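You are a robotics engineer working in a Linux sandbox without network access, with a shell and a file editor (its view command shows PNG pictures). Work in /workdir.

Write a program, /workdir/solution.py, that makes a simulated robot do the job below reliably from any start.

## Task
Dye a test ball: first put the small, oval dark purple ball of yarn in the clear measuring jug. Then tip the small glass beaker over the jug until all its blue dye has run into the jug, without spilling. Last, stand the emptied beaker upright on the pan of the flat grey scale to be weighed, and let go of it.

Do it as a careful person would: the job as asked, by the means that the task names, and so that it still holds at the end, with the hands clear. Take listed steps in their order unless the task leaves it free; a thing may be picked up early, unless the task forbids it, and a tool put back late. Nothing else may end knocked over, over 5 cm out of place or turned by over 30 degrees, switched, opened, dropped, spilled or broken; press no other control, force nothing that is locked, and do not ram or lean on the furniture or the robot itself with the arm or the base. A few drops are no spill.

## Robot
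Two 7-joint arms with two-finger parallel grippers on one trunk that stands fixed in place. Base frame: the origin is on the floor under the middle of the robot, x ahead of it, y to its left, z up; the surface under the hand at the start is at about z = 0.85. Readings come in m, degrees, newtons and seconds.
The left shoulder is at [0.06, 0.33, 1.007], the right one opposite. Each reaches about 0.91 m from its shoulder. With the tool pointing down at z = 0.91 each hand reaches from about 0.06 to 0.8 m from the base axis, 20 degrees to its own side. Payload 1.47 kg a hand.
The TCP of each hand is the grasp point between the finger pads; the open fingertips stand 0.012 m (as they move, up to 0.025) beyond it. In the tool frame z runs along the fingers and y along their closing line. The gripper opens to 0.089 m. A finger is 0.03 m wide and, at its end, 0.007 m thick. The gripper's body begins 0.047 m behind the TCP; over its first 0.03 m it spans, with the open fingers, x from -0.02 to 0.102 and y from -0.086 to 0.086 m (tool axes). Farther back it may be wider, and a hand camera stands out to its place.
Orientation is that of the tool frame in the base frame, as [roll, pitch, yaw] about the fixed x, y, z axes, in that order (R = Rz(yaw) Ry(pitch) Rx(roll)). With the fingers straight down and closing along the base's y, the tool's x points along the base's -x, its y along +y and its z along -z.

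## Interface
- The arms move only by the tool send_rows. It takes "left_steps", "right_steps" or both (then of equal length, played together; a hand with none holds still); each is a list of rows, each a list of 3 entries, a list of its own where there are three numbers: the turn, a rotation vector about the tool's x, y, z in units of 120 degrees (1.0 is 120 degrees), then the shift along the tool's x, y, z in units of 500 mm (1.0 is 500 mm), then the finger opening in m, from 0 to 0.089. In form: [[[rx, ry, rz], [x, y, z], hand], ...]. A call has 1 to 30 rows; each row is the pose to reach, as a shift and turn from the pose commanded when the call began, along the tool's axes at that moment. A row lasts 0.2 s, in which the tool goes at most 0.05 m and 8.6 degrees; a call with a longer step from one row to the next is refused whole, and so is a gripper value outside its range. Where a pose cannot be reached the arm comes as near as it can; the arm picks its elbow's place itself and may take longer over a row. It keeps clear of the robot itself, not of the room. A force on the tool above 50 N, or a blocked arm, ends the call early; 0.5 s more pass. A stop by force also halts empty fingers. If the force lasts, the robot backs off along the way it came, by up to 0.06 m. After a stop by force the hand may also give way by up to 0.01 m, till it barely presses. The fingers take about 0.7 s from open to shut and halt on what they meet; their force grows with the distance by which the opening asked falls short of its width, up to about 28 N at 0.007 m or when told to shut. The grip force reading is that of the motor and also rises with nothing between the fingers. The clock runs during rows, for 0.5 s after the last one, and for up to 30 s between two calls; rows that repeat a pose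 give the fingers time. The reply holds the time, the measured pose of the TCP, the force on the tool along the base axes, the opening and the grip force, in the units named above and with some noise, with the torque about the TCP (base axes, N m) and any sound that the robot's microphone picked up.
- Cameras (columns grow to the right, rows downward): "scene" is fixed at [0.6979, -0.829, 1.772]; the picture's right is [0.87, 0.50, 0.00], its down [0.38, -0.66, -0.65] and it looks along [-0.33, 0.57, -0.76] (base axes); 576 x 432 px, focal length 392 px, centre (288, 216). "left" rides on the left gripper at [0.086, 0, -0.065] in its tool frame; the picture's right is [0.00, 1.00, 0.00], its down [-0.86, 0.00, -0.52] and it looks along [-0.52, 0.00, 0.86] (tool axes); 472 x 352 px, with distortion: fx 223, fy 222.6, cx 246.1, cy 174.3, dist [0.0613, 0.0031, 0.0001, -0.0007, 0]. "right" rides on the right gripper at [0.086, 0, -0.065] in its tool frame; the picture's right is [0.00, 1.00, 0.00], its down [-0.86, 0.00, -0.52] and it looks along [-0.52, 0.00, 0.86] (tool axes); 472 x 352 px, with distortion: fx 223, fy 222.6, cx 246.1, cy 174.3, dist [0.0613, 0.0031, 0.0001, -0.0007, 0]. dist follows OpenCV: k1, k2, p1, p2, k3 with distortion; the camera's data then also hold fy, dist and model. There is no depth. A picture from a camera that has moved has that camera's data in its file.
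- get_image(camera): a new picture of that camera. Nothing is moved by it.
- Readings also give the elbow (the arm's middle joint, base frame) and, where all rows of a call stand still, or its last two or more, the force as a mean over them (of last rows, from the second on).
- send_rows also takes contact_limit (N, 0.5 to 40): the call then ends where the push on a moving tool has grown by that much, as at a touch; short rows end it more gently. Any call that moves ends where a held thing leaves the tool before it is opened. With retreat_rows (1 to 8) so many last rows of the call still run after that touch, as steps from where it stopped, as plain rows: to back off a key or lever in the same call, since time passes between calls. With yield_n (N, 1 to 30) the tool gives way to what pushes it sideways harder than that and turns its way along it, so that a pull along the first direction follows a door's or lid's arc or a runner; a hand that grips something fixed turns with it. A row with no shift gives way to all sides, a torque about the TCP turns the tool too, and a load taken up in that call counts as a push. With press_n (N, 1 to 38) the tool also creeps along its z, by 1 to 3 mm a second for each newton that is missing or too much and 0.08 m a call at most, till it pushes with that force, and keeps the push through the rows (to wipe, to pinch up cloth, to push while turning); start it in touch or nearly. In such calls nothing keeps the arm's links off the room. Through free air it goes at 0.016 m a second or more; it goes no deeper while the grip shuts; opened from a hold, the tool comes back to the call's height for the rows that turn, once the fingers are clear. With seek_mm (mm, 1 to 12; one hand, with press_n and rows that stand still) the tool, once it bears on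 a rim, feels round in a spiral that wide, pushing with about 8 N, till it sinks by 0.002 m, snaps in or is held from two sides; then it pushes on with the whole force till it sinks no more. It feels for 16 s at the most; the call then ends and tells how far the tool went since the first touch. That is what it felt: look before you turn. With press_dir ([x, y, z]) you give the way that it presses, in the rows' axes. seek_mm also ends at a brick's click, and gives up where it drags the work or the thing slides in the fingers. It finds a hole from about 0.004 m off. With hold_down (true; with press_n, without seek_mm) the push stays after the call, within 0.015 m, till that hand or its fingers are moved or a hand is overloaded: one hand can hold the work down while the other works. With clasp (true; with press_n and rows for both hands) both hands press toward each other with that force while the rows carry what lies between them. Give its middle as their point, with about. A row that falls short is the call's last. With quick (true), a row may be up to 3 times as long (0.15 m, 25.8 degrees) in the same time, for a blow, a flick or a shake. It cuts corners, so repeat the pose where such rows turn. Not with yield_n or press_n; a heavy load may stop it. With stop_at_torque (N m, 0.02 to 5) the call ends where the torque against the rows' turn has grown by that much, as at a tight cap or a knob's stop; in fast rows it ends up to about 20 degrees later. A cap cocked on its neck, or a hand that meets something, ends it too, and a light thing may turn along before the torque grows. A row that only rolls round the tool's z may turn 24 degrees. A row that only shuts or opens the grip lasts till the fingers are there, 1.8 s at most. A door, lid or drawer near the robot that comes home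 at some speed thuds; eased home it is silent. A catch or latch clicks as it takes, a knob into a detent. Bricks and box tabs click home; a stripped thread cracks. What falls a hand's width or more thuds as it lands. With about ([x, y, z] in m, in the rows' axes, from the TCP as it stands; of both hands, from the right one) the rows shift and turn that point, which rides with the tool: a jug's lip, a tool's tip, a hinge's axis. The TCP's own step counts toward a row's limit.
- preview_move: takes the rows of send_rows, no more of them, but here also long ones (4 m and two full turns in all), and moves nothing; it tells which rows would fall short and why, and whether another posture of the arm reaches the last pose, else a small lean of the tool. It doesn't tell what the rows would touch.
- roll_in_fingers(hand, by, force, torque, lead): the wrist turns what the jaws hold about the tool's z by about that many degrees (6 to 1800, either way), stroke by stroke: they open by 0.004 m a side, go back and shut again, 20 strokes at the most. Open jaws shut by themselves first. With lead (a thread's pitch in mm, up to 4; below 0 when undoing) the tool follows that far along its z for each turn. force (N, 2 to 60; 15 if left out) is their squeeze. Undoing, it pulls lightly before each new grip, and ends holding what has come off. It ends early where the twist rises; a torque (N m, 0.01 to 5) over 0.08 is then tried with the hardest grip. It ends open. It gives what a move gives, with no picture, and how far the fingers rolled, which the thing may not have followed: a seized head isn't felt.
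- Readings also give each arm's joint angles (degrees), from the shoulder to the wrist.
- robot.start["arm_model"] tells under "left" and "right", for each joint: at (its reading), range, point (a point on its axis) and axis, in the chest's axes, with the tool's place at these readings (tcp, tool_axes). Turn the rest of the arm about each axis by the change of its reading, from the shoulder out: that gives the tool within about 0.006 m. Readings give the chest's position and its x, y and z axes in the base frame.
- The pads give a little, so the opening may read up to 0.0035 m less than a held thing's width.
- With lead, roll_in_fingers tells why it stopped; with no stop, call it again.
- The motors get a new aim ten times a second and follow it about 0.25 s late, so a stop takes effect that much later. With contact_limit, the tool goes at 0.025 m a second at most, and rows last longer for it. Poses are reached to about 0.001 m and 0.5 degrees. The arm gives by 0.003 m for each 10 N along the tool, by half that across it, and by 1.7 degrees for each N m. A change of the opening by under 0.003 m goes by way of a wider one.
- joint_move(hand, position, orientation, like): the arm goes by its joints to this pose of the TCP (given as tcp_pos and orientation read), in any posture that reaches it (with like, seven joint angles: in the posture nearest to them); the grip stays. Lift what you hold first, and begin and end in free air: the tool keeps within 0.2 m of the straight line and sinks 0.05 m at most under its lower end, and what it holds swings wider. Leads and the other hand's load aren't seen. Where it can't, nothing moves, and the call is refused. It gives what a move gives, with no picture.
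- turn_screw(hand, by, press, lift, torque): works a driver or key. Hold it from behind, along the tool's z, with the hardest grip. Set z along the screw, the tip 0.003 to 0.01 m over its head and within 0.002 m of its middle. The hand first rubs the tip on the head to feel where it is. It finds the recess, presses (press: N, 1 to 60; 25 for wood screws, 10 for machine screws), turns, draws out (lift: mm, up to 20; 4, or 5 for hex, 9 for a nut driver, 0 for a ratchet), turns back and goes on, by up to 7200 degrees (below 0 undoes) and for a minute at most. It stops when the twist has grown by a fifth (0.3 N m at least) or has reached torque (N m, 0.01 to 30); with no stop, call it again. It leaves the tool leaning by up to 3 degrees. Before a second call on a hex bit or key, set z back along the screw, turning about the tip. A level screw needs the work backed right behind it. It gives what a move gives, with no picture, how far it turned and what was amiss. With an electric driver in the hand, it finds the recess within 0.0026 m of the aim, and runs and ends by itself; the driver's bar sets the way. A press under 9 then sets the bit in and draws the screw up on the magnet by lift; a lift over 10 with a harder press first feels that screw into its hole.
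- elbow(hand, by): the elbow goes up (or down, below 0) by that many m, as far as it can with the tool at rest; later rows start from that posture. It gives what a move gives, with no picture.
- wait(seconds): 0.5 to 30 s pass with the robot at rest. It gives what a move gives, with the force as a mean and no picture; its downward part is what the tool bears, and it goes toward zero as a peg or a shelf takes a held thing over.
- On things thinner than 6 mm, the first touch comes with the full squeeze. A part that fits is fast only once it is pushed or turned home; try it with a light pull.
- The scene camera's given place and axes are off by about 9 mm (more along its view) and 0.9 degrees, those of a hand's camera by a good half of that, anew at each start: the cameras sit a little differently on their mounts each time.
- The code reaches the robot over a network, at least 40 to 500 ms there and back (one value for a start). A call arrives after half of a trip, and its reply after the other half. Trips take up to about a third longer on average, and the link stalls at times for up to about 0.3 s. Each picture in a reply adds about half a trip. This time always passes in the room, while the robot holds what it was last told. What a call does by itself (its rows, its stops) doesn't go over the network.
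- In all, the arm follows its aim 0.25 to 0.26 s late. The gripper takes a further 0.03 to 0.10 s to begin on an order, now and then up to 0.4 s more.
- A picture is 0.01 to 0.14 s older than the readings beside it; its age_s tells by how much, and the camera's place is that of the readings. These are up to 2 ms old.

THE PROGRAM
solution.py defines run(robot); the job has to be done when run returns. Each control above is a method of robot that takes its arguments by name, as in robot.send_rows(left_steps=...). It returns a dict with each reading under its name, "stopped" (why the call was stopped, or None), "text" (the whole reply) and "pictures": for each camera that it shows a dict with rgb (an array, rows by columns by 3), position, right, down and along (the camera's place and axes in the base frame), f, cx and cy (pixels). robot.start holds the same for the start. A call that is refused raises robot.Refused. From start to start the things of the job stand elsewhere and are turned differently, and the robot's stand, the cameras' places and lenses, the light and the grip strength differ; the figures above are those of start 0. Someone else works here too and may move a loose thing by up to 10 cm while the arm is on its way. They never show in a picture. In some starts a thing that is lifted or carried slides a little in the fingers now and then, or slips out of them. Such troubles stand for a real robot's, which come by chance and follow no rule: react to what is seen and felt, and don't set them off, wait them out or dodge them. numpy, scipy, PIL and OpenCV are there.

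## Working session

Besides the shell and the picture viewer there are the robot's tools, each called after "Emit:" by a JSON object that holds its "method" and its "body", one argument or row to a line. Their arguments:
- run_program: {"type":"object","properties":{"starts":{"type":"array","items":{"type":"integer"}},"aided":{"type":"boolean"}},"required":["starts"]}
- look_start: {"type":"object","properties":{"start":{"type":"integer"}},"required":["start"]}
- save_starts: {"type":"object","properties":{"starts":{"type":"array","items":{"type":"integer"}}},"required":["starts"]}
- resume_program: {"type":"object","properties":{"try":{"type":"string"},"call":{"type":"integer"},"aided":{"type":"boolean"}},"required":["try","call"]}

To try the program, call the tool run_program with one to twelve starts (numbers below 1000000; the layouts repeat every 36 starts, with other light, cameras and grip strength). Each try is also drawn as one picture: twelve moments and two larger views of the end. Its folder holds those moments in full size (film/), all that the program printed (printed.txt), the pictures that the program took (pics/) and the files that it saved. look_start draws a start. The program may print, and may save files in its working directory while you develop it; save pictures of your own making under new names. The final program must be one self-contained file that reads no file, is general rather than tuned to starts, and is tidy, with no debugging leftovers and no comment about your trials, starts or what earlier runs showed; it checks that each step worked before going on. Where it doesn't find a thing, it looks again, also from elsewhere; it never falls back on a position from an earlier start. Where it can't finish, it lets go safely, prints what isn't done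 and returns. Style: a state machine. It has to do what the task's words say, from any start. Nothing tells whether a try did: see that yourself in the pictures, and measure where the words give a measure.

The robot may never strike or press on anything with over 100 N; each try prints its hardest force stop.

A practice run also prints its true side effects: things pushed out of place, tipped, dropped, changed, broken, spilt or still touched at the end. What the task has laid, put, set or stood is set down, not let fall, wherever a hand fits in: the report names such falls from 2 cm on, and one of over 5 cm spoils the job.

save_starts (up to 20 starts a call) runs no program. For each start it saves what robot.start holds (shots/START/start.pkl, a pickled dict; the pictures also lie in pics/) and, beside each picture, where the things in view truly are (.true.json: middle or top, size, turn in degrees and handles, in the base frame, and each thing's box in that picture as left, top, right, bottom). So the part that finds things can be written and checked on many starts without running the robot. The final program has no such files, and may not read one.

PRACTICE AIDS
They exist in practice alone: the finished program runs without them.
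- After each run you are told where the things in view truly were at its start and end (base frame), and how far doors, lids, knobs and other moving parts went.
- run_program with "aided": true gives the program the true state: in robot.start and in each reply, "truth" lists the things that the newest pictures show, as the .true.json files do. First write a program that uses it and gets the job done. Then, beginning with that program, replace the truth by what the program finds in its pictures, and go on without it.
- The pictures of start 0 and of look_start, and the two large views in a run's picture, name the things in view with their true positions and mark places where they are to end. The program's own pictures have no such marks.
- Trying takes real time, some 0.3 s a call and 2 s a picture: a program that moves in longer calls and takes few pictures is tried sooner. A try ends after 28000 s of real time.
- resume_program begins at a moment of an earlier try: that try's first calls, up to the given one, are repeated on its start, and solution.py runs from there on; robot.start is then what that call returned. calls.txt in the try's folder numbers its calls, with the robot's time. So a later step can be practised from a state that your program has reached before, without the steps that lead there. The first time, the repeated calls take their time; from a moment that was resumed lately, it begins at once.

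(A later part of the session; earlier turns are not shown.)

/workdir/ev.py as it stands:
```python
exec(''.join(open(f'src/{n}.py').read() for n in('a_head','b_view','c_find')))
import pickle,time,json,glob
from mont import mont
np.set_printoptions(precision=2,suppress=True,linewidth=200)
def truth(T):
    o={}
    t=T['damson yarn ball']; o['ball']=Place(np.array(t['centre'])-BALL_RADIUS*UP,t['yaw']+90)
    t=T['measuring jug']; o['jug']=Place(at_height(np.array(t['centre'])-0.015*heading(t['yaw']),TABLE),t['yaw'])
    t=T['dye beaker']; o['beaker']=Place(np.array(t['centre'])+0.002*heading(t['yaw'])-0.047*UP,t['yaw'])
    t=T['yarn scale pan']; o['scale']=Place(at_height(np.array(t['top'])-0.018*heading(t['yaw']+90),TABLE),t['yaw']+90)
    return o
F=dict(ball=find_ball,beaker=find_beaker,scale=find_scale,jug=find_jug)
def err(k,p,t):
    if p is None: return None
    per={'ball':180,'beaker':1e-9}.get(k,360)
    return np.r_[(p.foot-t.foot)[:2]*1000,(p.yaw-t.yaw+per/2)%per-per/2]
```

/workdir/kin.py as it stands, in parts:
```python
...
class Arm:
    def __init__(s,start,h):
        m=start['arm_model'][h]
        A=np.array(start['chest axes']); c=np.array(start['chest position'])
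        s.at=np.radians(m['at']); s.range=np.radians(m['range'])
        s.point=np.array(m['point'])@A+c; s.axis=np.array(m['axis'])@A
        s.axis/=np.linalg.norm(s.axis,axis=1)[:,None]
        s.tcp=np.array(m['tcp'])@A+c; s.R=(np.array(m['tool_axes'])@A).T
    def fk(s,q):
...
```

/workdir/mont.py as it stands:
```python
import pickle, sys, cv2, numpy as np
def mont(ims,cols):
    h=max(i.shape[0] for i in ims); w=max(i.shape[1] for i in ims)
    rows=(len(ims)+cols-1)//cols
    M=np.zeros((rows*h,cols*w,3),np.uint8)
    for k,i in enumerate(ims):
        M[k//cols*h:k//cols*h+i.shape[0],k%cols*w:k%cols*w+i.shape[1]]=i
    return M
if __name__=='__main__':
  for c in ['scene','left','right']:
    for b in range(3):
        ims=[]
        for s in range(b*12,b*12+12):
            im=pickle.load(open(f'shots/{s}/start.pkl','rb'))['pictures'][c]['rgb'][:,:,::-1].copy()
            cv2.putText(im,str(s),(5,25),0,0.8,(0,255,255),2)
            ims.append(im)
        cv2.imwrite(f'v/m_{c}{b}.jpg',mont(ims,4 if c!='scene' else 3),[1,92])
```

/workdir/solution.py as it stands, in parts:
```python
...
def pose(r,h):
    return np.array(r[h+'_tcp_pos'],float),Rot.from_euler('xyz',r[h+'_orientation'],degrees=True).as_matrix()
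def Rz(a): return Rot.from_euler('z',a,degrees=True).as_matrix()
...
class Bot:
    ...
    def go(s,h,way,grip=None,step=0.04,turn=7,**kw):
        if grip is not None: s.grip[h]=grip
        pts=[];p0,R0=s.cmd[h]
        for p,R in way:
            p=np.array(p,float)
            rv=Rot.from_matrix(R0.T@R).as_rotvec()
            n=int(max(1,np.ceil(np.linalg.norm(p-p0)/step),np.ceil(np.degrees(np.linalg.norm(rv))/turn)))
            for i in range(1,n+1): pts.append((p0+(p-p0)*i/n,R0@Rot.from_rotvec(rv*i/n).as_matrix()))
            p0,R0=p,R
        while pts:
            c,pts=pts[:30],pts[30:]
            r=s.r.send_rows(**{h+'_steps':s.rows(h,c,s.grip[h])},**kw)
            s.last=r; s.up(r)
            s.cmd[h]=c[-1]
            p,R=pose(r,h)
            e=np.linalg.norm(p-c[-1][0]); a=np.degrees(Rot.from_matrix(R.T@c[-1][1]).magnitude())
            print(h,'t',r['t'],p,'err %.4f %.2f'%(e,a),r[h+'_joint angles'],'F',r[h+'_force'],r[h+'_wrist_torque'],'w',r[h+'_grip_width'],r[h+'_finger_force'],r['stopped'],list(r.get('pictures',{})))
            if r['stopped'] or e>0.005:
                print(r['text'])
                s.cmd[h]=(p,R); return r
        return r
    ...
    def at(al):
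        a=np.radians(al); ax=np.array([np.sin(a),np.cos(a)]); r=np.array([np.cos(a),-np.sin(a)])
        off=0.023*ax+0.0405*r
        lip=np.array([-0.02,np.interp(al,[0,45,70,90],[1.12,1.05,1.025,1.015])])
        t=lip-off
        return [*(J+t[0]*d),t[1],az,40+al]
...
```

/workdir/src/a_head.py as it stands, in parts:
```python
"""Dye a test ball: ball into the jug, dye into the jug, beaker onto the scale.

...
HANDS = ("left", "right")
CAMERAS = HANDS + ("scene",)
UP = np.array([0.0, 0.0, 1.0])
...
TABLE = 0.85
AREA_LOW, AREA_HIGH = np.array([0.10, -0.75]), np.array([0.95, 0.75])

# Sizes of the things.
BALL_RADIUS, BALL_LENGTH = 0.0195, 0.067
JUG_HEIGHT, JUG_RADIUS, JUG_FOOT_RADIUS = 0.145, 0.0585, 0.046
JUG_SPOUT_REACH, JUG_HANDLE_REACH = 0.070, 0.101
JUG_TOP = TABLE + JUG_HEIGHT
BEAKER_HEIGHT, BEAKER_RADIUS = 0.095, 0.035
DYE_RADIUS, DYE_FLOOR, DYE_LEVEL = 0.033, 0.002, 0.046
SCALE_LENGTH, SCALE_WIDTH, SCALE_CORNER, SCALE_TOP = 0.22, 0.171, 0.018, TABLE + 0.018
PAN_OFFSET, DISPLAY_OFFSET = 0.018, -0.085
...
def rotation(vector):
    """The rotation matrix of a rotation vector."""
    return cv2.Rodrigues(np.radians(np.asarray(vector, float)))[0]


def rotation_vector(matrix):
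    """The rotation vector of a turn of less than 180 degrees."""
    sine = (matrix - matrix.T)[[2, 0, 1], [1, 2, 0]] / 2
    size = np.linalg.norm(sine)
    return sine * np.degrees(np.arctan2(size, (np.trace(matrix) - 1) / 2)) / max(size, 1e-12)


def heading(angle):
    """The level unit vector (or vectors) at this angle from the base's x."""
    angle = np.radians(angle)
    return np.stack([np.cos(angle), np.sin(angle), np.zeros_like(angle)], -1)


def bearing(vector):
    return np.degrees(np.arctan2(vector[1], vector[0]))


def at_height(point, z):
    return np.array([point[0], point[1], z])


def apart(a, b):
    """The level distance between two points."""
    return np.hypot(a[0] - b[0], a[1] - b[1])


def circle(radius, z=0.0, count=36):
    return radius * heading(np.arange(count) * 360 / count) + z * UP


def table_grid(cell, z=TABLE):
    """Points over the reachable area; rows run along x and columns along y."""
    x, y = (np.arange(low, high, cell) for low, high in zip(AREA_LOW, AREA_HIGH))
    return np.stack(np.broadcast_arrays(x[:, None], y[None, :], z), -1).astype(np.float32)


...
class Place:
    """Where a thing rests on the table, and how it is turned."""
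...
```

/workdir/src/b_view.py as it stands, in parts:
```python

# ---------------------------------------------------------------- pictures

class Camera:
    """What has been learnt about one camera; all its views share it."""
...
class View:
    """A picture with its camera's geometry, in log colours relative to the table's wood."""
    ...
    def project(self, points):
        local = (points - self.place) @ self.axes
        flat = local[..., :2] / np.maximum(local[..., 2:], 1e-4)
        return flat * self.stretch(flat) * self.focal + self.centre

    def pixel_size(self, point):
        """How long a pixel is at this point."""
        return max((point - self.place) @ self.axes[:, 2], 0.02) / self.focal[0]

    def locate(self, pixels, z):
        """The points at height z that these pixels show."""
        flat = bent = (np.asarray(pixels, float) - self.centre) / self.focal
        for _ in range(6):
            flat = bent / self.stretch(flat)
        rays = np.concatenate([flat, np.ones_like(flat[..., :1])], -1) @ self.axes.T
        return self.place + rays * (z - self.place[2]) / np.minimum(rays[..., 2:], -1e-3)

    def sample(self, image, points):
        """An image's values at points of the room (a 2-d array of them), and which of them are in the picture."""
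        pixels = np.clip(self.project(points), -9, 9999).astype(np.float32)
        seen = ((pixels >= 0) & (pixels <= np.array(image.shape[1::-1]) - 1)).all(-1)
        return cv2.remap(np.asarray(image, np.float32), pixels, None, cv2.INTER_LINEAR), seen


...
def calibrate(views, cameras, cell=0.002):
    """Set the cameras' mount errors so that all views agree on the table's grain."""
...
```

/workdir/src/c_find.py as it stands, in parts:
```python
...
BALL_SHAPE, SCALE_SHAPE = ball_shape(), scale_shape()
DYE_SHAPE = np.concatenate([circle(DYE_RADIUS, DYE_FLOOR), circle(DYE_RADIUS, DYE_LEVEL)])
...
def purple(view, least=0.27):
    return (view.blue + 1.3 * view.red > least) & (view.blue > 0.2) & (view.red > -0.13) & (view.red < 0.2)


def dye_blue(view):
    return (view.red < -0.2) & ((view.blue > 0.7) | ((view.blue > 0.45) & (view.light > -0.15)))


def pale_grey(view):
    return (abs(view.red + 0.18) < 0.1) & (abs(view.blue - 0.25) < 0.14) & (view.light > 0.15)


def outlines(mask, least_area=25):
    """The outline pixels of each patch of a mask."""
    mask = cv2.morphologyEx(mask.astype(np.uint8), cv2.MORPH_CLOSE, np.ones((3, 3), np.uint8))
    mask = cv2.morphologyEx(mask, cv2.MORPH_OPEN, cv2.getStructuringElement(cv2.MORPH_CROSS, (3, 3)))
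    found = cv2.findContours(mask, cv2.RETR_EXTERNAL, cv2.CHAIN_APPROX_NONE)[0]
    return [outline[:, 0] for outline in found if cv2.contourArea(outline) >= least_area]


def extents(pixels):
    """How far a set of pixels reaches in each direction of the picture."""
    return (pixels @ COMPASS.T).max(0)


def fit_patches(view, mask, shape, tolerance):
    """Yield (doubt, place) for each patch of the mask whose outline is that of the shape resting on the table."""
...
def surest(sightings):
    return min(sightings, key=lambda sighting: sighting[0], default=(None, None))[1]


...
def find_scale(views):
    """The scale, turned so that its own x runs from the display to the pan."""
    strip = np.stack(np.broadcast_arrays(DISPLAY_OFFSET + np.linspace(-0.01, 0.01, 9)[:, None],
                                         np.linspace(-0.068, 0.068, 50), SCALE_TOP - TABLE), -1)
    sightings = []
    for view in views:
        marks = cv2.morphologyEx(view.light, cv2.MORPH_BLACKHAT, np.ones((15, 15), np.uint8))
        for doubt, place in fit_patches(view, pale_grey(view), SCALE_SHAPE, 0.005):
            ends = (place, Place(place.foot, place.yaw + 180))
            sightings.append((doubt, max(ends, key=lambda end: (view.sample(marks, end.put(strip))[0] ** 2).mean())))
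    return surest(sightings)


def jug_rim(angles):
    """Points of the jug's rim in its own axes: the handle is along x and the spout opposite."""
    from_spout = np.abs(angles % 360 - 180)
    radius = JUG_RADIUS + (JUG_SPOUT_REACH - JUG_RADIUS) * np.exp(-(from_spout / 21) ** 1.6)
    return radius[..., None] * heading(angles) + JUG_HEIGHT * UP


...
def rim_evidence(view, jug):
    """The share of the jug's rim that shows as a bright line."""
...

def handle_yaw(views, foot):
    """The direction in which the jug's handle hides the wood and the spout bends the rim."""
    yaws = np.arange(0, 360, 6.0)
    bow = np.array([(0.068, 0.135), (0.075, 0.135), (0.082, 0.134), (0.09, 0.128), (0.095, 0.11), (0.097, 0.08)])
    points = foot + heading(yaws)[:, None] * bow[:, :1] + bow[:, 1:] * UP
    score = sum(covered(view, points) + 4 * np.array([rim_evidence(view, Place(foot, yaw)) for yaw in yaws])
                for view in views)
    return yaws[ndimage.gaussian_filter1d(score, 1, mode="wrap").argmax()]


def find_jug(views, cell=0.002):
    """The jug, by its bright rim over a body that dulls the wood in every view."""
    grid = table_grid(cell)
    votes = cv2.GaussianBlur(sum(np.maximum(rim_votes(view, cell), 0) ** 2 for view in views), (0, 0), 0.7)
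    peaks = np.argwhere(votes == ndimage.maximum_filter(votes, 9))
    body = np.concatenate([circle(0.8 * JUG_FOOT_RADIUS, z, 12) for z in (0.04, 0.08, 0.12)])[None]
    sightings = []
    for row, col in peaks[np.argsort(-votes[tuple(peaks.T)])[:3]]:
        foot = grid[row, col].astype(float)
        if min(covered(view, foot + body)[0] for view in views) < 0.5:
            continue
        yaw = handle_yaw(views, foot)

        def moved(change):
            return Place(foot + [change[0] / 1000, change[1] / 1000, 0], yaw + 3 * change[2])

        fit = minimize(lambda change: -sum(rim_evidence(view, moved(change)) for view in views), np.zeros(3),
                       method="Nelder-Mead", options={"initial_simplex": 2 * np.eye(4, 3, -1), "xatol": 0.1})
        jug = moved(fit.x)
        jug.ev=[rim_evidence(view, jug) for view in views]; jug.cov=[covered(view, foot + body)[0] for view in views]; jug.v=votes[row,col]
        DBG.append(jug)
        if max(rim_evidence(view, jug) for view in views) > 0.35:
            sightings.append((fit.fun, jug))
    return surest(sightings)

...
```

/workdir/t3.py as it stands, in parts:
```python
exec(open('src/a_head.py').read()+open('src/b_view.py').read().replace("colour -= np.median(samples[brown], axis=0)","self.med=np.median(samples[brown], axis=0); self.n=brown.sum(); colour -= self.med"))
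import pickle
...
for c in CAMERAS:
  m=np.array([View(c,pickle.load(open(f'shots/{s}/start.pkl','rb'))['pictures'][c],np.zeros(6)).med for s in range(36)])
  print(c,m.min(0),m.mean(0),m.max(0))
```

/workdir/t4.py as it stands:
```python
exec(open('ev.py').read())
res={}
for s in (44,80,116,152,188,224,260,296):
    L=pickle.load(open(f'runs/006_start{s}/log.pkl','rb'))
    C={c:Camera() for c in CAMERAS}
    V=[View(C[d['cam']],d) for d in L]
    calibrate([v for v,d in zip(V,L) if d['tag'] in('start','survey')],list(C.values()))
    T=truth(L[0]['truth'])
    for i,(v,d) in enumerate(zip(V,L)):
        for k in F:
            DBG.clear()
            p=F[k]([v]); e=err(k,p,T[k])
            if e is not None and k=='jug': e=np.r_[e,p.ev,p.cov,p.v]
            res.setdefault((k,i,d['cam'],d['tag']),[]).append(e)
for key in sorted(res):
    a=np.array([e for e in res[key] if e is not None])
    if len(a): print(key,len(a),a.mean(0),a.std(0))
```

```bash
cd /workdir; cat > t5.py <<'E'
exec(open('ev.py').read())
rows=[]
def tile(v,d,c,half,mask):
    u=v.project(c); w=half/v.pixel_size(c)
    M=np.float32([[w/100,0,u[0]-w],[0,w/100,u[1]-w]])
    f=lambda im: cv2.warpAffine(im,M,(200,200),flags=cv2.WARP_INVERSE_MAP|cv2.INTER_NEAREST)
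    cm=cv2.applyColorMap(np.clip(v.blue*255,0,255).astype(np.uint8),cv2.COLORMAP_JET)
    return np.vstack([f(d['rgb'][:,:,::-1].copy()),f(cm),f(np.dstack([mask.astype(np.uint8)*255]*3))])
for s,items in ((80,[(1,'beaker'),(6,'beaker'),(11,'beaker'),(12,'beaker'),(6,'scale')]),(188,[(2,'beaker'),(12,'beaker'),(1,'scale'),(6,'scale')])):
    L=pickle.load(open(f'runs/006_start{s}/log.pkl','rb'))
    C={c:Camera() for c in CAMERAS}
    V=[View(C[d['cam']],d) for d in L]
    T=truth(L[0]['truth'])
    for i,k in items:
        rows.append(tile(V[i],L[i],T[k].foot+0.02*UP,.06 if k=='beaker' else .16,dye_blue(V[i]) if k=='beaker' else pale_grey(V[i])))
cv2.imwrite('v/z.png',np.hstack(rows))
E
python3 t5.py
```

```text
(no output)
```

View /workdir/v/z.png

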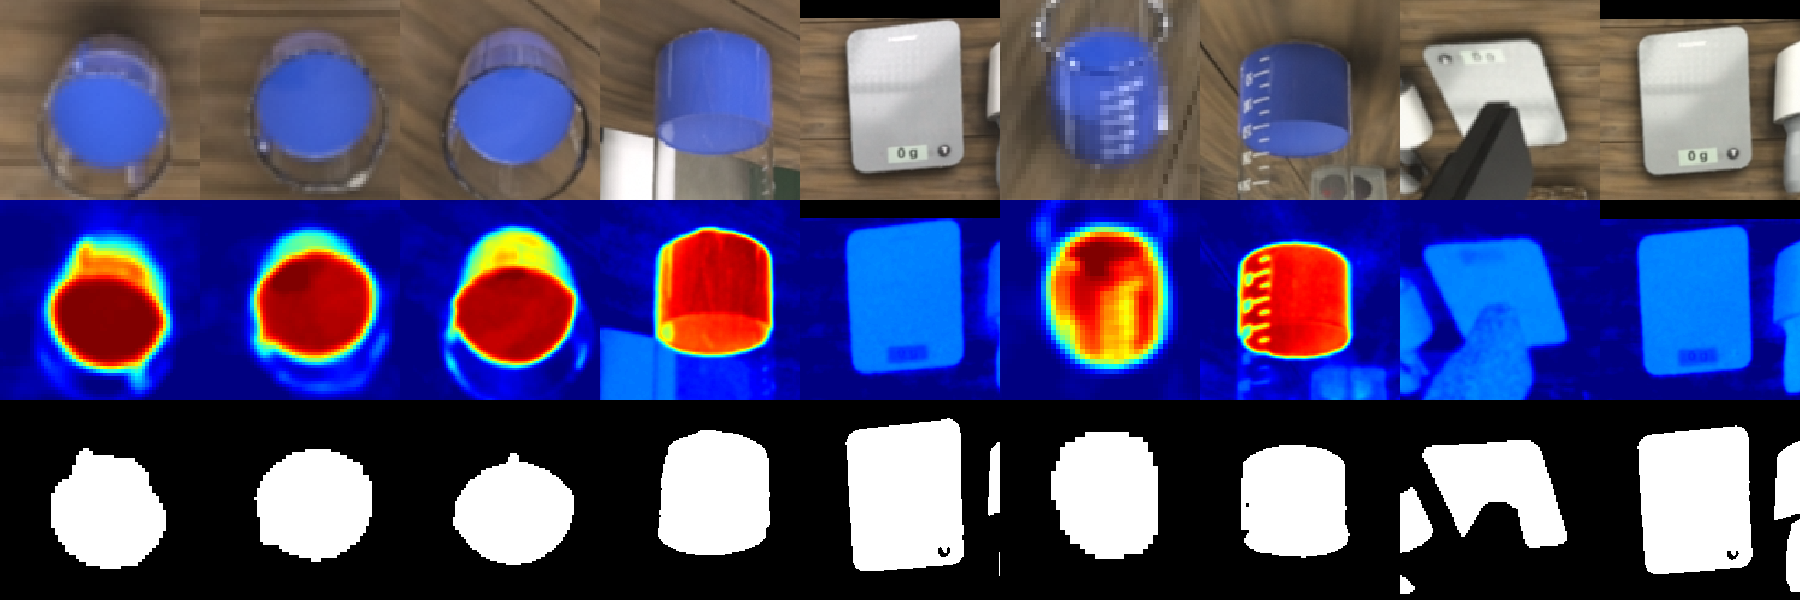

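```bash
cd /workdir; python3 - <<'E'
s=open('src/c_find.py').read()
a=s.index('def dye_blue'); b=s.index('def pale_grey')
s=s[:a]+'''def dye_blue(view):
    """Vivid blue, with the paler blue round it where the glass reflects."""
    bluish = (view.red < 0.0) & (view.blue > 0.42) & (view.blue + view.light > 0.3)
    return ndimage.binary_propagation(bluish & (view.blue > 0.7), mask=bluish)


'''+s[b:]
a=s.index('    strip = np.stack'); b=s.index('def jug_rim')
s=s[:a]+'''    display = np.linspace([DISPLAY_OFFSET, -0.025, 0], [DISPLAY_OFFSET, 0.025, 0], 20) + (SCALE_TOP - TABLE) * UP
    sightings = []
    for view in views:
        for doubt, place in fit_patches(view, pale_grey(view), SCALE_SHAPE, 0.006):
            ends = (place, Place(place.foot, place.yaw + 180))
            green = [-view.sample(view.red + view.blue, end.put(display)[None])[0].mean() for end in ends]
            sightings.append((doubt, ends[np.argmax(green)]))
    return surest(sightings)


'''+s[b:]
a=s.index('def handle_yaw'); b=s.index('def find_jug')
s=s[:a]+'''def handle_yaw(views, foot):
    """The direction in which the jug's handle shows as a pale band, with the spout bending the rim opposite."""
    yaws = np.arange(0, 360, 4.0)
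    bow = np.array([(0.068, 0.138), (0.074, 0.138), (0.08, 0.137), (0.086, 0.135), (0.092, 0.125), (0.096, 0.1)])
    points = foot + heading(yaws)[:, None] * bow[:, :1] + bow[:, 1:] * UP
    aside = heading(yaws + 90)[:, None]
    score = np.zeros(len(yaws))
    for view in views:
        light, seen = zip(*(view.sample(view.light, points + by * aside) for by in (-0.018, -0.008, 0, 0.008, 0.018)))
        band = np.tanh((np.mean(light[1:4], 0) - np.maximum(light[0], light[4])) / 0.15) * np.all(seen, 0)
        score += np.maximum(band.mean(1), 0) + 4 * np.array([rim_evidence(view, Place(foot, yaw)) for yaw in yaws])
    return yaws[score.argmax()]


'''+s[b:]
s=s.replace('''
DBG=[]
''','''

def ring_evidence(view, ring):
    """The share of a ring of glass that shows as a line, bright or dark."""
    pixels = view.project(ring)
    along = np.roll(pixels, -1, 0) - np.roll(pixels, 1, 0)
    across = along[:, ::-1] * [1, -1] / (np.linalg.norm(along, axis=1, keepdims=True) + 1e-9)
    return 1.0


def clutter_distances(views, things, cell=0.01):
    """A grid over the table of the distance to whatever else lies on it: all that hides the wood from every view."""
    grid = table_grid(cell)
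    hidden = ~np.any([view.sample(cv2.blur(view.bare * 1.0, (5, 5)), grid)[0] > 0.7 for view in views], 0)
    hidden &= grid[..., 0] > OWN_STAND
    for name, reach in (("ball", 0.05), ("beaker", 0.06), ("jug", 0.1)):
        hidden &= np.linalg.norm(grid - things[name].foot, axis=-1) > reach
    height = np.minimum(0.045 + ndimage.distance_transform_edt(hidden) * cell, 0.14) * ndimage.binary_opening(hidden)
    on_scale = abs((grid - things["scale"].foot) @ rotation(things["scale"].yaw * UP))[..., :2]
    height[(on_scale < [SCALE_LENGTH / 2 + cell, SCALE_WIDTH / 2 + cell]).all(-1)] = SCALE_TOP - TABLE
    return ndimage.distance_transform_edt(np.arange(0, 0.3, cell) >= height[..., None]) * cell

DBG=[]
''')
open('src/c_find.py','w').write(s)
s=open('src/a_head.py').read()
s=s.replace('''
# Sizes of''','''OWN_STAND = 0.27    # nearer than this, the pictures show the robot's stand beside the table

# Sizes of''')
open('src/a_head.py','w').write(s)
exec(open('ev.py').read())
for s,u in ((1,(414,172)),(3,(238,174)),(7,(392,190)),(0,(208,178))):
    d=pickle.load(open(f'shots/{s}/start.pkl','rb'))
    print(View(Camera(),d['pictures']['scene']).locate(u,0.745)*100)
E
cat > src/d_arm.py <<'E'

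# ---------------------------------------------------------------- arms
#
# A hand's pose is a "station": x, y, z, azimuth, pitch, lean.  The fingers point
# along the azimuth and down by the pitch (90 is straight down), with the camera
# trailing.  The azimuth is not wrapped, so it also tells how the wrist is wound.

OPEN, SHUT = 0.089, 0.0
GRIP_PITCH = 40.0                       # the pitch at which a held beaker is upright
TRAVEL = JUG_TOP + 0.11                 # hands and loads cross the table at this height
BRISK, GENTLE, SLOW = (0.04, 7.0), (0.022, 5.0), (0.008, 4.0)   # metres and degrees a row
MAST = (0.0, 0.0, 0.03, 2.0)            # the post between the arms: x, y, radius, top
FINGERS_DOWN = np.diag([-1.0, 1.0, -1.0])
GRIP_TO_TOOL = rotation([0, GRIP_PITCH - 90, 0]) @ FINGERS_DOWN


class Trouble(Exception):
    """A step did not go as planned."""


def station(point, azimuth, pitch=90.0, lean=0.0):
    return np.array([*point, azimuth, pitch, lean], float)


def shifted_by(pose, shift):
    return station(pose[:3] + shift, *pose[3:])


def raised_to(pose, z):
    return station(at_height(pose, z), *pose[3:])


def grip_axes(pose):
    """Axes that ride with the hand and are ahead, left and up when it holds a beaker upright."""
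    return rotation(pose[3] * UP) @ rotation([-pose[5], pose[4] - GRIP_PITCH, 0])


def tool_axes(pose):
    return grip_axes(pose) @ GRIP_TO_TOOL


def sweep(start, stations, pace):
    """One station a row, through the given ones, easing in and out of each leg."""
    path = []
    for goal in stations:
        change = goal - start
        length = max(np.linalg.norm(change[:3]) / pace[0], np.linalg.norm(change[3:]) / pace[1])
        if length > 0.01:
            rows = np.arange(int(np.ceil(length)) + 2)
            done = np.cumsum(np.minimum(np.minimum(rows, rows[::-1]) + 1, 3))
            path += [start + change * part for part in done / done[-1]]
        start = goal
    return path


def hand_spheres(opening):
    """The hand as spheres in the tool frame: x, y, z, radius."""
    side = np.array([[0, opening / 2 + 0.002, 0.008, 0.016], [0, opening / 2 + 0.004, -0.015, 0.016],
                     [0, opening / 2 + 0.022, -0.04, 0.012], [0, 0.04 + 0.39 * opening, -0.035 - 0.31 * opening, 0.014],
                     [0, 0.025, -0.07, 0.032], [0, 0.02, -0.105, 0.036]])
    middle = [[0, 0, -0.145, 0.045], [0, 0, -0.19, 0.045], [0, 0, -0.24, 0.055],
              [-0.038, 0, -0.095, 0.027], [0.09, 0, -0.075, 0.024], [0.06, 0, -0.1, 0.012]]
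    return np.concatenate([side, side * [1, -1, 1, 1], middle])


def placed(spheres, origin, axes):
    return np.column_stack([origin + spheres[:, :3] @ axes.T, spheres[:, 3]])


def gap_to_posts(spheres, posts):
    """The least gap between spheres and upright cylinders (x, y, radius, top)."""
    posts = np.array(posts)
    aside = np.linalg.norm(spheres[:, None, :2] - posts[:, :2], axis=-1) - posts[:, 2]
    above = spheres[:, None, 2] - posts[:, 3]
    return (np.hypot(np.maximum(aside, 0), np.maximum(above, 0)) - spheres[:, 3:]).min()


class Hand:
    """One arm: its kinematics, the station last commanded, and its moves."""

    def __init__(self, robot, name, readings):
        self.robot, self.name, self.readings = robot, name, readings
        model = robot.start["arm_model"][name]
        chest, axes = np.array(readings["chest position"]), np.array(readings["chest axes"])
        self.rest, self.limits = np.array(model["at"]), np.array(model["range"])
        self.points, self.axes = chest + np.array(model["point"]) @ axes, np.array(model["axis"]) @ axes
        self.tcp, self.tool = chest + np.array(model["tcp"]) @ axes, (np.array(model["tool_axes"]) @ axes).T
        self.shoulder = self.points[0]
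        self.opening = OPEN
        self.at = self.measured(180 + self.rest[6] * self.axes[6, 2])

    def read(self, what):
        return np.array(self.readings[f"{self.name}_{what}"])

    def measured(self, near_azimuth=None):
        """The station that the readings show."""
        near_azimuth = self.at[3] if near_azimuth is None else near_azimuth
        roll, pitch, yaw = self.read("orientation")
        axes = rotation(yaw * UP) @ rotation([0, pitch, 0]) @ rotation([roll, 0, 0]) @ GRIP_TO_TOOL.T
        swing = np.cross(axes[2], UP)
        swing *= np.degrees(np.arctan2(np.linalg.norm(swing), axes[2, 2])) / max(np.linalg.norm(swing), 1e-9)
        azimuth = bearing((axes @ rotation(-swing))[:, 0])
        azimuth += 360 * round((near_azimuth - azimuth) / 360)
        return station(self.read("tcp_pos"), azimuth, GRIP_PITCH + swing[1], -swing[0])

    def facing(self, point, turn):
        """The azimuth that is turned so far from the line from the shoulder; at 180 the wrist is unwound."""
        return bearing(point - self.shoulder) + turn

    def forward(self, joints):
        """The tool's place and axes, and each joint's point and axis."""
        turn, shift, points, axes = np.eye(3), np.zeros(3), [], []
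        for point, axis, angle in zip(self.points, self.axes, joints - self.rest):
            points.append(turn @ point + shift)
            axes.append(turn @ axis)
            turn = turn @ rotation(axis * angle)
            shift = points[-1] - turn @ point
        return turn @ self.tcp + shift, turn @ self.tool, np.array(points), np.array(axes)

    def postures(self, path):
        """The joint angles by which the arm follows a path with the least motion, or None if it can't."""
        joints, postures = self.read("joint angles"), []
        for pose in path:
            wanted = tool_axes(pose)
            for _ in range(4):
                tcp, tool, points, axes = self.forward(joints)
                error = np.concatenate([pose[:3] - tcp, 0.3 * np.radians(rotation_vector(wanted @ tool.T))])
                slopes = np.vstack([np.cross(axes, tcp - points).T, 0.3 * axes.T])
                joints = joints + np.degrees(slopes.T @ np.linalg.solve(slopes @ slopes.T + 1e-5 * np.eye(6), error))
                if np.linalg.norm(error) < 0.003:
                    break
            else:
                return None
            if self.play(joints) < 0:
                return None
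            postures.append(joints)
        return np.array(postures)

    def play(self, joints):
        """How far the nearest joint is from its end, counting a stretched elbow as one."""
        return min((joints - self.limits[:, 0]).min(), (self.limits[:, 1] - joints).min(), joints[..., 3].min() - 25)

    def spheres(self, joints):
        """The arm's links and the hand as spheres in the base frame."""
        tcp, tool, points, _ = self.forward(joints)
        links = np.concatenate([np.linspace(points[1], points[3], 4), np.linspace(points[3], points[4], 5)[1:]])
        return np.column_stack([links, np.full(len(links), 0.07)]), placed(hand_spheres(self.opening), tcp, tool)

    def row(self, pose):
        axes = tool_axes(self.at)
        turn, shift = rotation_vector(axes.T @ tool_axes(pose)), axes.T @ (pose - self.at)[:3]
        return [(turn / 120).tolist(), (shift / 0.5).tolist(), self.opening]

    def reaches(self, path):
        """Whether the robot itself says that it can follow the path."""
        picks = np.unique(np.linspace(0, len(path) - 1, 30).round().astype(int))
        reply = self.robot.preview_move(**{f"{self.name}_steps": [self.row(path[i]) for i in picks]})
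        return "fall short" not in reply["text"]

    def send(self, path, **options):
        """Follow the path; return why the hand did not get to its end, or None."""
        for first in range(0, len(path), 30):
            part = path[first:first + 30]
            reply = self.robot.send_rows(**{f"{self.name}_steps": [self.row(pose) for pose in part]}, **options)
            self.readings.update(reply)
            reached = self.measured((self.at[3] + part[-1][3]) / 2)
            short = np.linalg.norm((reached - part[-1])[:3]) > 0.008 or np.abs(reached - part[-1])[3:].max() > 4
            if reply["stopped"] or short:
                self.at = reached
                return reply["stopped"] or "it fell short"
            self.at = part[-1]
        return None

    def follow(self, path, **options):
        stopped = self.send(path, **options)
        if stopped:
            raise Trouble(f"the {self.name} hand's move ended early: {stopped}")

    def move(self, *stations, pace=BRISK, **options):
        self.follow(sweep(self.at, stations, pace), **options)

    def grip(self, opening):
        self.opening = opening
        self.follow([self.at] * 2)

    def holds(self, narrowest, widest):
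        return self.opening == SHUT and narrowest < self.read("grip_width") < widest

    def load(self, seconds=1.0):
        """The weight that the hand bears, in newtons."""
        self.readings.update(self.robot.wait(seconds=seconds))
        return -self.read("mean force")[2]

    def route(self, goal, pace=BRISK, via=()):
        """A path that rises, crosses the table above the things on it, and sinks to the goal."""
        ends = [raised_to(pose, max(pose[2], TRAVEL)) for pose in (self.at, goal)]
        return sweep(self.at, [ends[0], *via, ends[1], goal], pace)


# ---------------------------------------------------------------- the beaker in the hand

GRIP_HEIGHT, GRIP_SETBACK = 0.071, 0.004    # the TCP above the beaker's foot, and short of its axis
POUR_TILT, POUR_STEP = 116.0, 4.0           # brisk enough that the dye doesn't creep down the outside
POUR_GAP, LIP_SETBACK = 0.018, 0.015        # the room left over the jug's rim, and the lip short of its middle
BEAKER_SHAPE = np.concatenate([circle(BEAKER_RADIUS), circle(BEAKER_RADIUS + 0.002, BEAKER_HEIGHT)])


@dataclass
class Hold:
    """How the beaker sits in the fingers: its foot ahead of and below the TCP, and its tilt about their line."""
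    ahead: float = GRIP_SETBACK
    below: float = GRIP_HEIGHT
    tilt: float = 0.0

    def put(self, points, pose):
        """Points given in the beaker's own axes, in the base frame, with the hand at this station."""
        turn = grip_axes(pose) @ rotation([0, self.tilt, 0])
        return pose[:3] + (np.asarray(points) + [self.ahead, 0, -self.below]) @ turn.T

    def upright_at(self, foot, azimuth):
        """The station that holds the beaker upright with its foot at this point."""
        pose = station(np.zeros(3), azimuth, GRIP_PITCH - self.tilt)
        return shifted_by(pose, foot - self.put(np.zeros(3), pose))

    def pouring(self, jug, azimuth, side):
        """The path that tips the beaker, `side` degrees left of ahead, with its lip over the jug and all above the rim."""
        lip = BEAKER_RADIUS * heading(side) + BEAKER_HEIGHT * UP
        spot = jug.foot - LIP_SETBACK * heading(azimuth + side)
        path = []
        for tilt in np.arange(0, POUR_TILT + 1, POUR_STEP):
            ahead, left, _ = tilt * heading(side)
            pose = station(np.zeros(3), azimuth, GRIP_PITCH - self.tilt + ahead, left)
            hand = placed(hand_spheres(2 * BEAKER_RADIUS), pose[:3], tool_axes(pose))
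            lowest = min(self.put(BEAKER_SHAPE, pose)[:, 2].min(), (hand[:, 2] - hand[:, 3]).min())
            path.append(shifted_by(pose, at_height(spot - self.put(lip, pose), JUG_TOP + POUR_GAP - lowest)))
        return path

    @property
    def secure(self):
        return self.below < GRIP_HEIGHT + 0.014 and abs(self.ahead) < 0.013 and abs(self.tilt) < 15


def find_hold(view, pose):
    """How the full beaker sits in the hand at this station, from the dye's outline in that hand's view."""
    outline = max(outlines(dye_blue(view), 2000), key=cv2.contourArea, default=None)
    if outline is None:
        return None

    def misfit(values):
        hold = Hold(*values[:3])
        dye = DYE_SHAPE + [0, values[3], 0]
        dye[:, 2] += (dye[:, 2] > DYE_FLOOR) * dye[:, 0] * np.tan(np.radians(hold.tilt + pose[4] - GRIP_PITCH))
        return extents(view.project(hold.put(dye, pose))) - extents(outline) - 0.4

    fit = least_squares(misfit, [GRIP_SETBACK, GRIP_HEIGHT, 0, 0], x_scale=[0.01, 0.01, 10, 0.01], loss="soft_l1")
    return Hold(*fit.x[:3]) if np.median(np.abs(fit.fun)) < 4 else None

E
cat > src/e_job.py <<'E'

# ---------------------------------------------------------------- the job

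class State(Enum):
    """Each state is run by the method of Job that it names, which returns the next state."""
    SURVEY = "survey"
    REACH_BALL = "reach_ball"
    GRASP_BALL = "grasp_ball"
    CARRY_BALL = "carry_ball"
    LOWER_BALL = "lower_ball"
    CHECK_BALL = "check_ball"
    REACH_BEAKER = "reach_beaker"
    GRASP_BEAKER = "grasp_beaker"
    CARRY_DYE = "carry_dye"
    PUT_BACK = "put_back"
    POUR = "pour"
    CARRY_BEAKER = "carry_beaker"
    SET_DOWN = "set_down"
    CHECK_BEAKER = "check_beaker"
    RECOVER = "recover"
    GIVE_UP = "give_up"
    END = "end"


MOST_VISITS = 8
FINDERS = {"ball": find_ball, "jug": find_jug, "beaker": find_beaker, "scale": find_scale}
BALL_WIDTHS, BEAKER_WIDTHS = (0.01, 0.055), (0.06, 0.08)    # what the fingers read on each
BALL_OPENING, BALL_GRIP = 0.07, TABLE + 0.035
BALL_RELEASE = JUG_TOP - 0.022                              # as deep as the knuckles let the fingers into the jug
TOUCH = 3.0                                                 # newtons
SAME_PLACE = 0.008
LOOKOUTS = {
    "left": [station((0.33, 0.16, 1.26), 180, 123), station((0.45, 0.40, 1.24), 200, 115),
             station((0.48, 0.12, 1.20), 150, 100)],
    "right": [station((0.36, -0.22, 1.26), 180, 126), station((0.55, -0.40, 1.22), 170, 120),
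              station((0.46, -0.16, 1.20), 210, 100)],
}


class Job:
    def __init__(self, robot):
        self.robot = robot
        readings = dict(robot.start)
        self.left, self.right = self.hands = [Hand(robot, name, readings) for name in HANDS]
        self.cameras = {name: Camera() for name in CAMERAS}
        self.things = {}
        self.clutter = None
        self.hold = Hold()
        self.ball_in_jug = self.poured = self.on_scale = False

    def run(self):
        state, visits = State.SURVEY, dict.fromkeys(State, 0)
        while state is not State.END:
            visits[state] += 1
            if visits[state] > MOST_VISITS:
                print(f"{state.value}: tried {MOST_VISITS} times")
                state = State.GIVE_UP
            try:
                state = getattr(self, state.value)()
            except (Trouble, self.robot.Refused) as trouble:
                print(f"{state.value}: {trouble}")
                state = State.END if state is State.GIVE_UP else State.RECOVER
        steps = {"the ball in the jug": self.ball_in_jug, "the dye poured into the jug": self.poured,
                 "the beaker standing on the scale": self.on_scale}
        undone = [step for step, done in steps.items() if not done]
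        print("Not done: " + ", ".join(undone) if undone else "Done: " + ", ".join(steps))

    # -- looking

    def look(self, *names):
        return [View(self.cameras[name], self.robot.get_image(camera=name)["pictures"][name]) for name in names]

    def search(self, name, *cameras):
        """Find a thing anew: from where the cameras are, and failing that from each lookout of a free hand."""
        place = FINDERS[name](self.look(*cameras or CAMERAS))
        lookouts = [(hand, LOOKOUTS[hand.name][i]) for i in range(3) for hand in self.hands if hand.opening != SHUT]
        for hand, lookout in lookouts:
            if place is None and self.strain(hand, hand.route(lookout)) < np.inf:
                hand.follow(hand.route(lookout))
                place = FINDERS[name](self.look(hand.name, "scene"))
        if place is None:
            raise Trouble(f"the {name} is nowhere to be seen")
        self.things[name] = place
        return place

    def still_there(self, name, *cameras):
        """Look at a thing again and note its place; tell whether that is where it was."""
        before, now = self.things[name], FINDERS[name](self.look(*cameras))
        if now is not None:
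            self.things[name] = now
        return now is not None and apart(now.foot, before.foot) < SAME_PLACE

    def hold_unchanged(self):
        """Measure how the full beaker sits in the fingers; tell whether it sits as before."""
        before, now = self.hold, find_hold(*self.look("right"), self.right.measured())
        if now is None:
            raise Trouble("no dye shows between the fingers")
        self.hold = now
        return np.abs(now.put(BEAKER_SHAPE, self.right.at) - before.put(BEAKER_SHAPE, self.right.at)).max() < 0.004

    # -- planning

    def posts(self):
        """The mast and the jug with its spout and handle, as upright cylinders."""
        if "jug" not in self.things:
            return [MAST]
        parts = ((0, JUG_RADIUS + 0.002), (0.02 - JUG_SPOUT_REACH, 0.02), (0.07, 0.014), (JUG_HANDLE_REACH - 0.012, 0.015))
        return [MAST] + [(*self.things["jug"].put([out, 0, 0])[:2], radius, JUG_TOP) for out, radius in parts]

    def strain(self, hand, path):
        """How awkward a path is: 0 with ample room for the joints and round the arm, infinite if it can't be taken."""
        if not path:
            return 0.0
        postures = hand.postures(path)
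        if postures is None:
            return np.inf
        links, palm = (np.concatenate(part) for part in zip(*map(hand.spheres, postures[::-2])))
        whole = np.concatenate([links, palm])
        other = self.left if hand is self.right else self.right
        beside = np.concatenate(other.spheres(other.read("joint angles")))
        gaps = [gap_to_posts(whole, self.posts()),
                gap_to_posts(palm, [(*arm.shoulder[:2], 0.07, arm.shoulder[2] + 0.06) for arm in self.hands]),
                (np.linalg.norm(whole[:, None, :3] - beside[:, :3], axis=-1) - whole[:, 3:] - beside[:, 3]).min(),
                (links[:, 2] - links[:, 3]).min() - TABLE]
        if self.clutter is not None:
            cells = (whole[:, :3] - at_height(AREA_LOW, TABLE)).T / 0.01
            gaps.append((ndimage.map_coordinates(self.clutter, cells, order=1, cval=1.0) - whole[:, 3]).min())
        if "beaker" in self.things and self.right.opening != SHUT:
            beaker = (*self.things["beaker"].foot[:2], BEAKER_RADIUS + 0.005, TABLE + BEAKER_HEIGHT)
            gaps.append(gap_to_posts(whole if hand is self.left else links, [beaker]))
        if min(gaps) < 0.004:
            return np.inf
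        swing = np.abs(np.diff(postures, axis=0, prepend=postures[:1])).max()
        shortfalls = (1 - min(gaps) / 0.04, 1 - hand.play(postures) / 15, swing / 15 - 1)
        return 4 * sum(max(shortfall, 0) ** 2 for shortfall in shortfalls)

    def choose(self, hand, options, path_of, purpose):
        """Of (dislike, option) pairs, the option whose path is best all told and which the robot can follow."""
        rated = []
        for dislike, option in sorted(options, key=lambda pair: pair[0]):
            if sum(cost <= dislike for cost, _ in rated) >= 2:
                break
            rated.append((dislike + self.strain(hand, path_of(*option)), option))
        for cost, option in sorted(rated, key=lambda pair: pair[0]):
            if cost < np.inf and hand.reaches(path_of(*option) or [hand.at]):
                return option
        raise Trouble(f"no clear way {purpose}")

    def watch_jug(self, hand):
        """Take a free hand out of the other's way, to where its camera sees the jug."""
        jug, side = self.things["jug"].foot, np.sign(hand.shoulder[1])

        def path_of(angle, distance):
            point = at_height(jug + distance * heading(side * angle), JUG_TOP + 0.2)
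            return hand.route(station(point, 180 + side * angle, 70))

        options = [(abs(angle - 75) / 100 + abs(distance - 0.4) * 5, (angle, distance))
                   for angle in (60, 75, 90, 105) for distance in (0.28, 0.34, 0.4)]
        hand.follow(path_of(*self.choose(hand, options, path_of, "to watch the jug")))

    # -- states

    def survey(self):
        views = [View(self.cameras[name], self.robot.start["pictures"][name]) for name in CAMERAS]
        for hand in sorted(self.hands, key=lambda hand: -abs(hand.at[1])):
            hand.follow(hand.route(LOOKOUTS[hand.name][0]))
        fresh = self.look(*CAMERAS)
        calibrate(views[:2] + fresh, list(self.cameras.values()))
        for name, finder in FINDERS.items():
            self.things[name] = finder(fresh) or self.search(name)
        self.clutter = clutter_distances(views + fresh, self.things)
        return State.REACH_BALL

    def reach_ball(self):
        hand = self.left
        self.watch_jug(self.right)
        ball = self.search("ball", "left", "scene")
        if apart(ball.foot, self.search("jug").foot) < JUG_RADIUS:
            return State.CHECK_BALL
        hand.opening = BALL_OPENING

        def path_of(azimuth, pitch, z=BALL_GRIP):
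            return hand.route(station(at_height(ball.foot, z), azimuth, pitch))

        options = [(abs(azimuth + skew - hand.facing(ball.foot, 180)) / 300 + abs(skew) / 25 + abs(pitch - 90) / 40,
                    (azimuth + skew, pitch))
                   for azimuth in ball.yaw % 180 + np.array([-180, 0, 180, 360])
                   for skew in (-15, 0, 15) for pitch in (70, 90, 110)]
        hand.follow(path_of(*self.choose(hand, options, path_of, "to the ball"), JUG_TOP + 0.04))
        return State.GRASP_BALL if self.still_there("ball", "left") else State.REACH_BALL

    def grasp_ball(self):
        hand = self.left
        if not self.still_there("jug", *CAMERAS):
            return State.REACH_BALL
        for z in (BALL_GRIP + 0.055, BALL_GRIP):
            hand.move(station(at_height(self.things["ball"].foot, z), *hand.at[3:]), contact_limit=TOUCH)
            if not self.still_there("ball", "left"):
                hand.move(raised_to(hand.at, TRAVEL))
                return State.REACH_BALL
        hand.grip(SHUT)
        hand.move(raised_to(hand.at, TRAVEL), pace=GENTLE)
        if not hand.holds(*BALL_WIDTHS):
            raise Trouble("the ball is not in the fingers")
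        return State.CARRY_BALL

    def over_jug(self, pace):
        """Bring the left hand over the jug, turned so that it can also reach into it."""
        hand, jug = self.left, self.things["jug"].foot

        def path_of(turn, pitch, z=BALL_RELEASE + 0.06):
            return hand.route(station(at_height(jug, z), hand.facing(jug, turn), pitch), pace)

        options = [(abs(turn - 180) / 200 + abs(pitch - 90) / 40, (turn, pitch))
                   for turn in (120, 150, 180, 210, 240) for pitch in (90, 105, 120)]
        hand.follow(path_of(*self.choose(hand, options, path_of, "to the jug"), TRAVEL))

    def carry_ball(self):
        self.search("jug")
        self.over_jug(GENTLE)
        return State.LOWER_BALL if self.still_there("jug", *CAMERAS) else State.CARRY_BALL

    def lower_ball(self):
        hand = self.left
        hand.move(station(at_height(self.things["jug"].foot, JUG_TOP + 0.055), *hand.at[3:]), pace=GENTLE)
        if not self.still_there("jug", *CAMERAS):
            return State.CARRY_BALL
        hand.move(station(at_height(self.things["jug"].foot, BALL_RELEASE), *hand.at[3:]), contact_limit=TOUCH)
        hand.grip(2 * BALL_RADIUS + 0.01)
        hand.move(raised_to(hand.at, TRAVEL), pace=GENTLE)
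        return State.CHECK_BALL

    def check_ball(self):
        self.left.grip(OPEN)
        self.over_jug(BRISK)
        view, = self.look("left")
        floor = self.things["jug"].put([circle(radius, 0.025) for radius in (0.01, 0.02, 0.03, 0.04)])
        self.ball_in_jug = view.sample(purple(view, 0.15), floor)[0].mean() > 0.1
        return State.REACH_BEAKER if self.ball_in_jug else State.REACH_BALL

    def short_of_beaker(self, azimuth, distance):
        """The station from which the open right hand comes onto the beaker by advancing this far."""
        pose = Hold().upright_at(self.things["beaker"].foot, azimuth)
        return shifted_by(pose, -distance * tool_axes(pose)[:, 2])

    def reach_beaker(self):
        hand = self.right
        self.watch_jug(self.left)
        beaker = self.search("beaker").foot
        self.search("jug")
        hand.opening = OPEN

        def path_of(azimuth, pitch, distance=0.0):
            start = self.short_of_beaker(azimuth, 0.095)
            way = hand.route(start, via=[station(at_height(start, TRAVEL), azimuth, pitch)])
            return way + sweep(start, [self.short_of_beaker(azimuth, distance)], GENTLE)

        options = [(abs(turn - 85) / 250 + (pitch == 90) / 20, (hand.facing(beaker, turn), pitch))
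                   for turn in range(40, 330, 15) for pitch in (GRIP_PITCH, 90)]
        hand.follow(path_of(*self.choose(hand, options, path_of, "to the beaker"), 0.095))
        return State.GRASP_BEAKER if self.still_there("beaker", "right") else State.REACH_BEAKER

    def grasp_beaker(self):
        hand = self.right
        start = hand.at
        if not self.still_there("jug", "left", "scene"):
            return State.REACH_BEAKER
        for distance in (0.05, 0.0):
            hand.move(self.short_of_beaker(start[3], distance), contact_limit=TOUCH)
            if not self.still_there("beaker", "right"):
                hand.move(start, pace=GENTLE)
                return State.REACH_BEAKER
        hand.grip(SHUT)
        if not hand.holds(*BEAKER_WIDTHS):
            raise Trouble("the fingers did not close on the beaker")
        self.hold = Hold()
        hand.move(raised_to(hand.at, TRAVEL), pace=SLOW)
        return State.CARRY_BEAKER if self.poured else State.CARRY_DYE

    def carrying(self, goal, detour):
        """A path for the upright beaker; with a detour it turns near the shoulder, where the wrist has room."""
        hand = self.right
        near = at_height(hand.shoulder + 0.33 * heading(bearing(goal[:3] + hand.at[:3] - 2 * hand.shoulder)), TRAVEL)
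        return hand.route(goal, GENTLE, [station(near, *hand.at[3:]), station(near, *goal[3:])] if detour else [])

    def carry_dye(self):
        hand = self.right
        jug = self.search("jug", "left", "scene")
        self.hold_unchanged()
        if not self.hold.secure:
            return State.PUT_BACK

        def path_of(azimuth, side, detour):
            pouring = self.hold.pouring(jug, azimuth, side)
            return self.carrying(pouring[0], detour) + pouring

        options = [(abs(hand.facing(jug.foot, turn) - hand.at[3]) / 300 + abs(side) / 100 + detour / 2,
                    (hand.facing(jug.foot, turn), side, detour))
                   for turn in range(40, 330, 20) for side in (-55, -30, 0, 30, 55) for detour in (False, True)]
        azimuth, self.side, detour = self.choose(hand, options, path_of, "to pour")
        hand.follow(self.carrying(raised_to(self.hold.pouring(jug, azimuth, self.side)[0], TRAVEL), detour))
        return State.POUR if self.still_there("jug", "left", "scene") and self.hold_unchanged() else State.CARRY_DYE

    def pour(self):
        hand, jug = self.right, self.things["jug"]
        pouring = self.hold.pouring(jug, hand.at[3], self.side)
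        hand.move(pouring[0], pace=SLOW)
        hand.follow(pouring[1:])
        hand.load(3.0)
        hand.follow(pouring[::-1] + sweep(pouring[0], [raised_to(pouring[0], TRAVEL)], GENTLE))
        view, = self.look("right")
        floor = self.hold.put([circle(radius, DYE_FLOOR + 0.001) for radius in (0.01, 0.02, 0.027)], hand.at)
        if view.sample(dye_blue(view), floor)[0].mean() > 0.5:
            return State.POUR
        self.poured = True
        return State.CARRY_BEAKER

    def pan(self):
        return self.things["scale"].put([PAN_OFFSET, 0, SCALE_TOP - TABLE])

    def bring_over(self, spot):
        """Carry the beaker over a spot, with the hand turned so that it can set it down there and draw back."""
        hand = self.right

        def path_of(azimuth, detour):
            goal = self.hold.upright_at(spot, azimuth)
            return self.carrying(goal, detour) + sweep(goal, [shifted_by(goal, -0.08 * tool_axes(goal)[:, 2])], BRISK)

        options = [(abs(hand.facing(spot, turn) - hand.at[3]) / 500 + detour / 2, (hand.facing(spot, turn), detour))
                   for turn in range(40, 330, 20) for detour in (False, True)]
        azimuth, detour = self.choose(hand, options, path_of, "to set the beaker down")
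        hand.follow(self.carrying(raised_to(self.hold.upright_at(spot, azimuth), TRAVEL), detour))

    def stand_beaker(self, spot):
        """Lower the beaker until the spot under it takes its weight, let go and draw back."""
        hand = self.right
        goal = self.hold.upright_at(spot, hand.at[3])
        hand.move(shifted_by(goal, 0.04 * UP), pace=GENTLE)
        for _ in range(4):
            hand.send(sweep(hand.at, [shifted_by(goal, -0.012 * UP)], (0.003, 1.0)), contact_limit=TOUCH)
            if hand.load() < 0.45:
                break
        else:
            raise Trouble("nothing takes the beaker's weight")
        hand.grip(OPEN)
        back = shifted_by(hand.at, -0.08 * tool_axes(hand.at)[:, 2])
        hand.move(back, raised_to(back, TRAVEL), pace=GENTLE)

    def put_back(self):
        spot = self.things["beaker"].foot
        self.bring_over(spot)
        self.stand_beaker(spot)
        return State.REACH_BEAKER

    def carry_beaker(self):
        self.search("scale", "scene")
        self.bring_over(self.pan())
        self.still_there("scale", "scene")
        return State.SET_DOWN

    def set_down(self):
        self.stand_beaker(self.pan())
        return State.CHECK_BEAKER

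    def check_beaker(self):
        hand = self.right

        def path_of(turn, pitch):
            return hand.route(station(at_height(self.pan(), TRAVEL), hand.facing(self.pan(), turn), pitch))

        options = [(abs(turn - 180) / 200 + abs(pitch - 105) / 40, (turn, pitch))
                   for turn in (120, 180, 240) for pitch in (105, 120)]
        hand.follow(path_of(*self.choose(hand, options, path_of, "to look at the scale")))
        self.look(*CAMERAS)
        self.on_scale = True
        return State.END

    def recover(self):
        """Bring the hands up, and go on from the step that the things in them call for."""
        for hand, widths in zip(self.hands, (BALL_WIDTHS, BEAKER_WIDTHS)):
            hand.move(raised_to(hand.at, max(hand.at[2], TRAVEL)), pace=GENTLE)
            if not hand.holds(*widths):
                hand.grip(OPEN)
        if self.clutter is None:
            return State.SURVEY
        if not self.ball_in_jug:
            return State.CARRY_BALL if self.left.holds(*BALL_WIDTHS) else State.REACH_BALL
        if not self.right.holds(*BEAKER_WIDTHS):
            return State.REACH_BEAKER
        return State.CARRY_BEAKER if self.poured else State.CARRY_DYE

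    def give_up(self):
        if self.right.holds(*BEAKER_WIDTHS):
            self.put_back()
        return State.END


def run(robot):
    Job(robot).run()
E
cat > src/z_debug.py <<'E'


# ======== debug harness
import pickle as _pk, time as _tm, traceback as _tb
_LOG=[]; _TXT=[]; _S={'state':'start','truth':{},'job':None,'t':0}
def _say(*a): _TXT.append('%6.1f %-13s '%(_S['t'],_S['state'])+' '.join(str(x) for x in a))
class _Proxy:
    def __init__(s,r):
        s.r=r; s.start=r.start; s.Refused=r.Refused; s.last=r.start; s.up(r.start)
        for c in CAMERAS: s.pic(c,r.start)
    def up(s,r):
        _S['t']=r.get('t',_S['t'])
        for t in r.get('truth',[]): _S['truth'][t['name']]=t
    def pic(s,c,r):
        d=dict(r['pictures'][c]); d.update(cam=c,tag=_S['state'],t=_S['t'],state={k:v for k,v in s.last.items() if k not in('pictures','text','truth')},truth=dict(_S['truth']),fresh=[t['name'] for t in r.get('truth',[])])
        d['png']=cv2.imencode('.png',d.pop('rgb'))[1]
        _LOG.append(d)
    def get_image(s,camera):
        r=s.r.get_image(camera=camera); s.up(r); s.pic(camera,r); return r
    def send_rows(s,**k):
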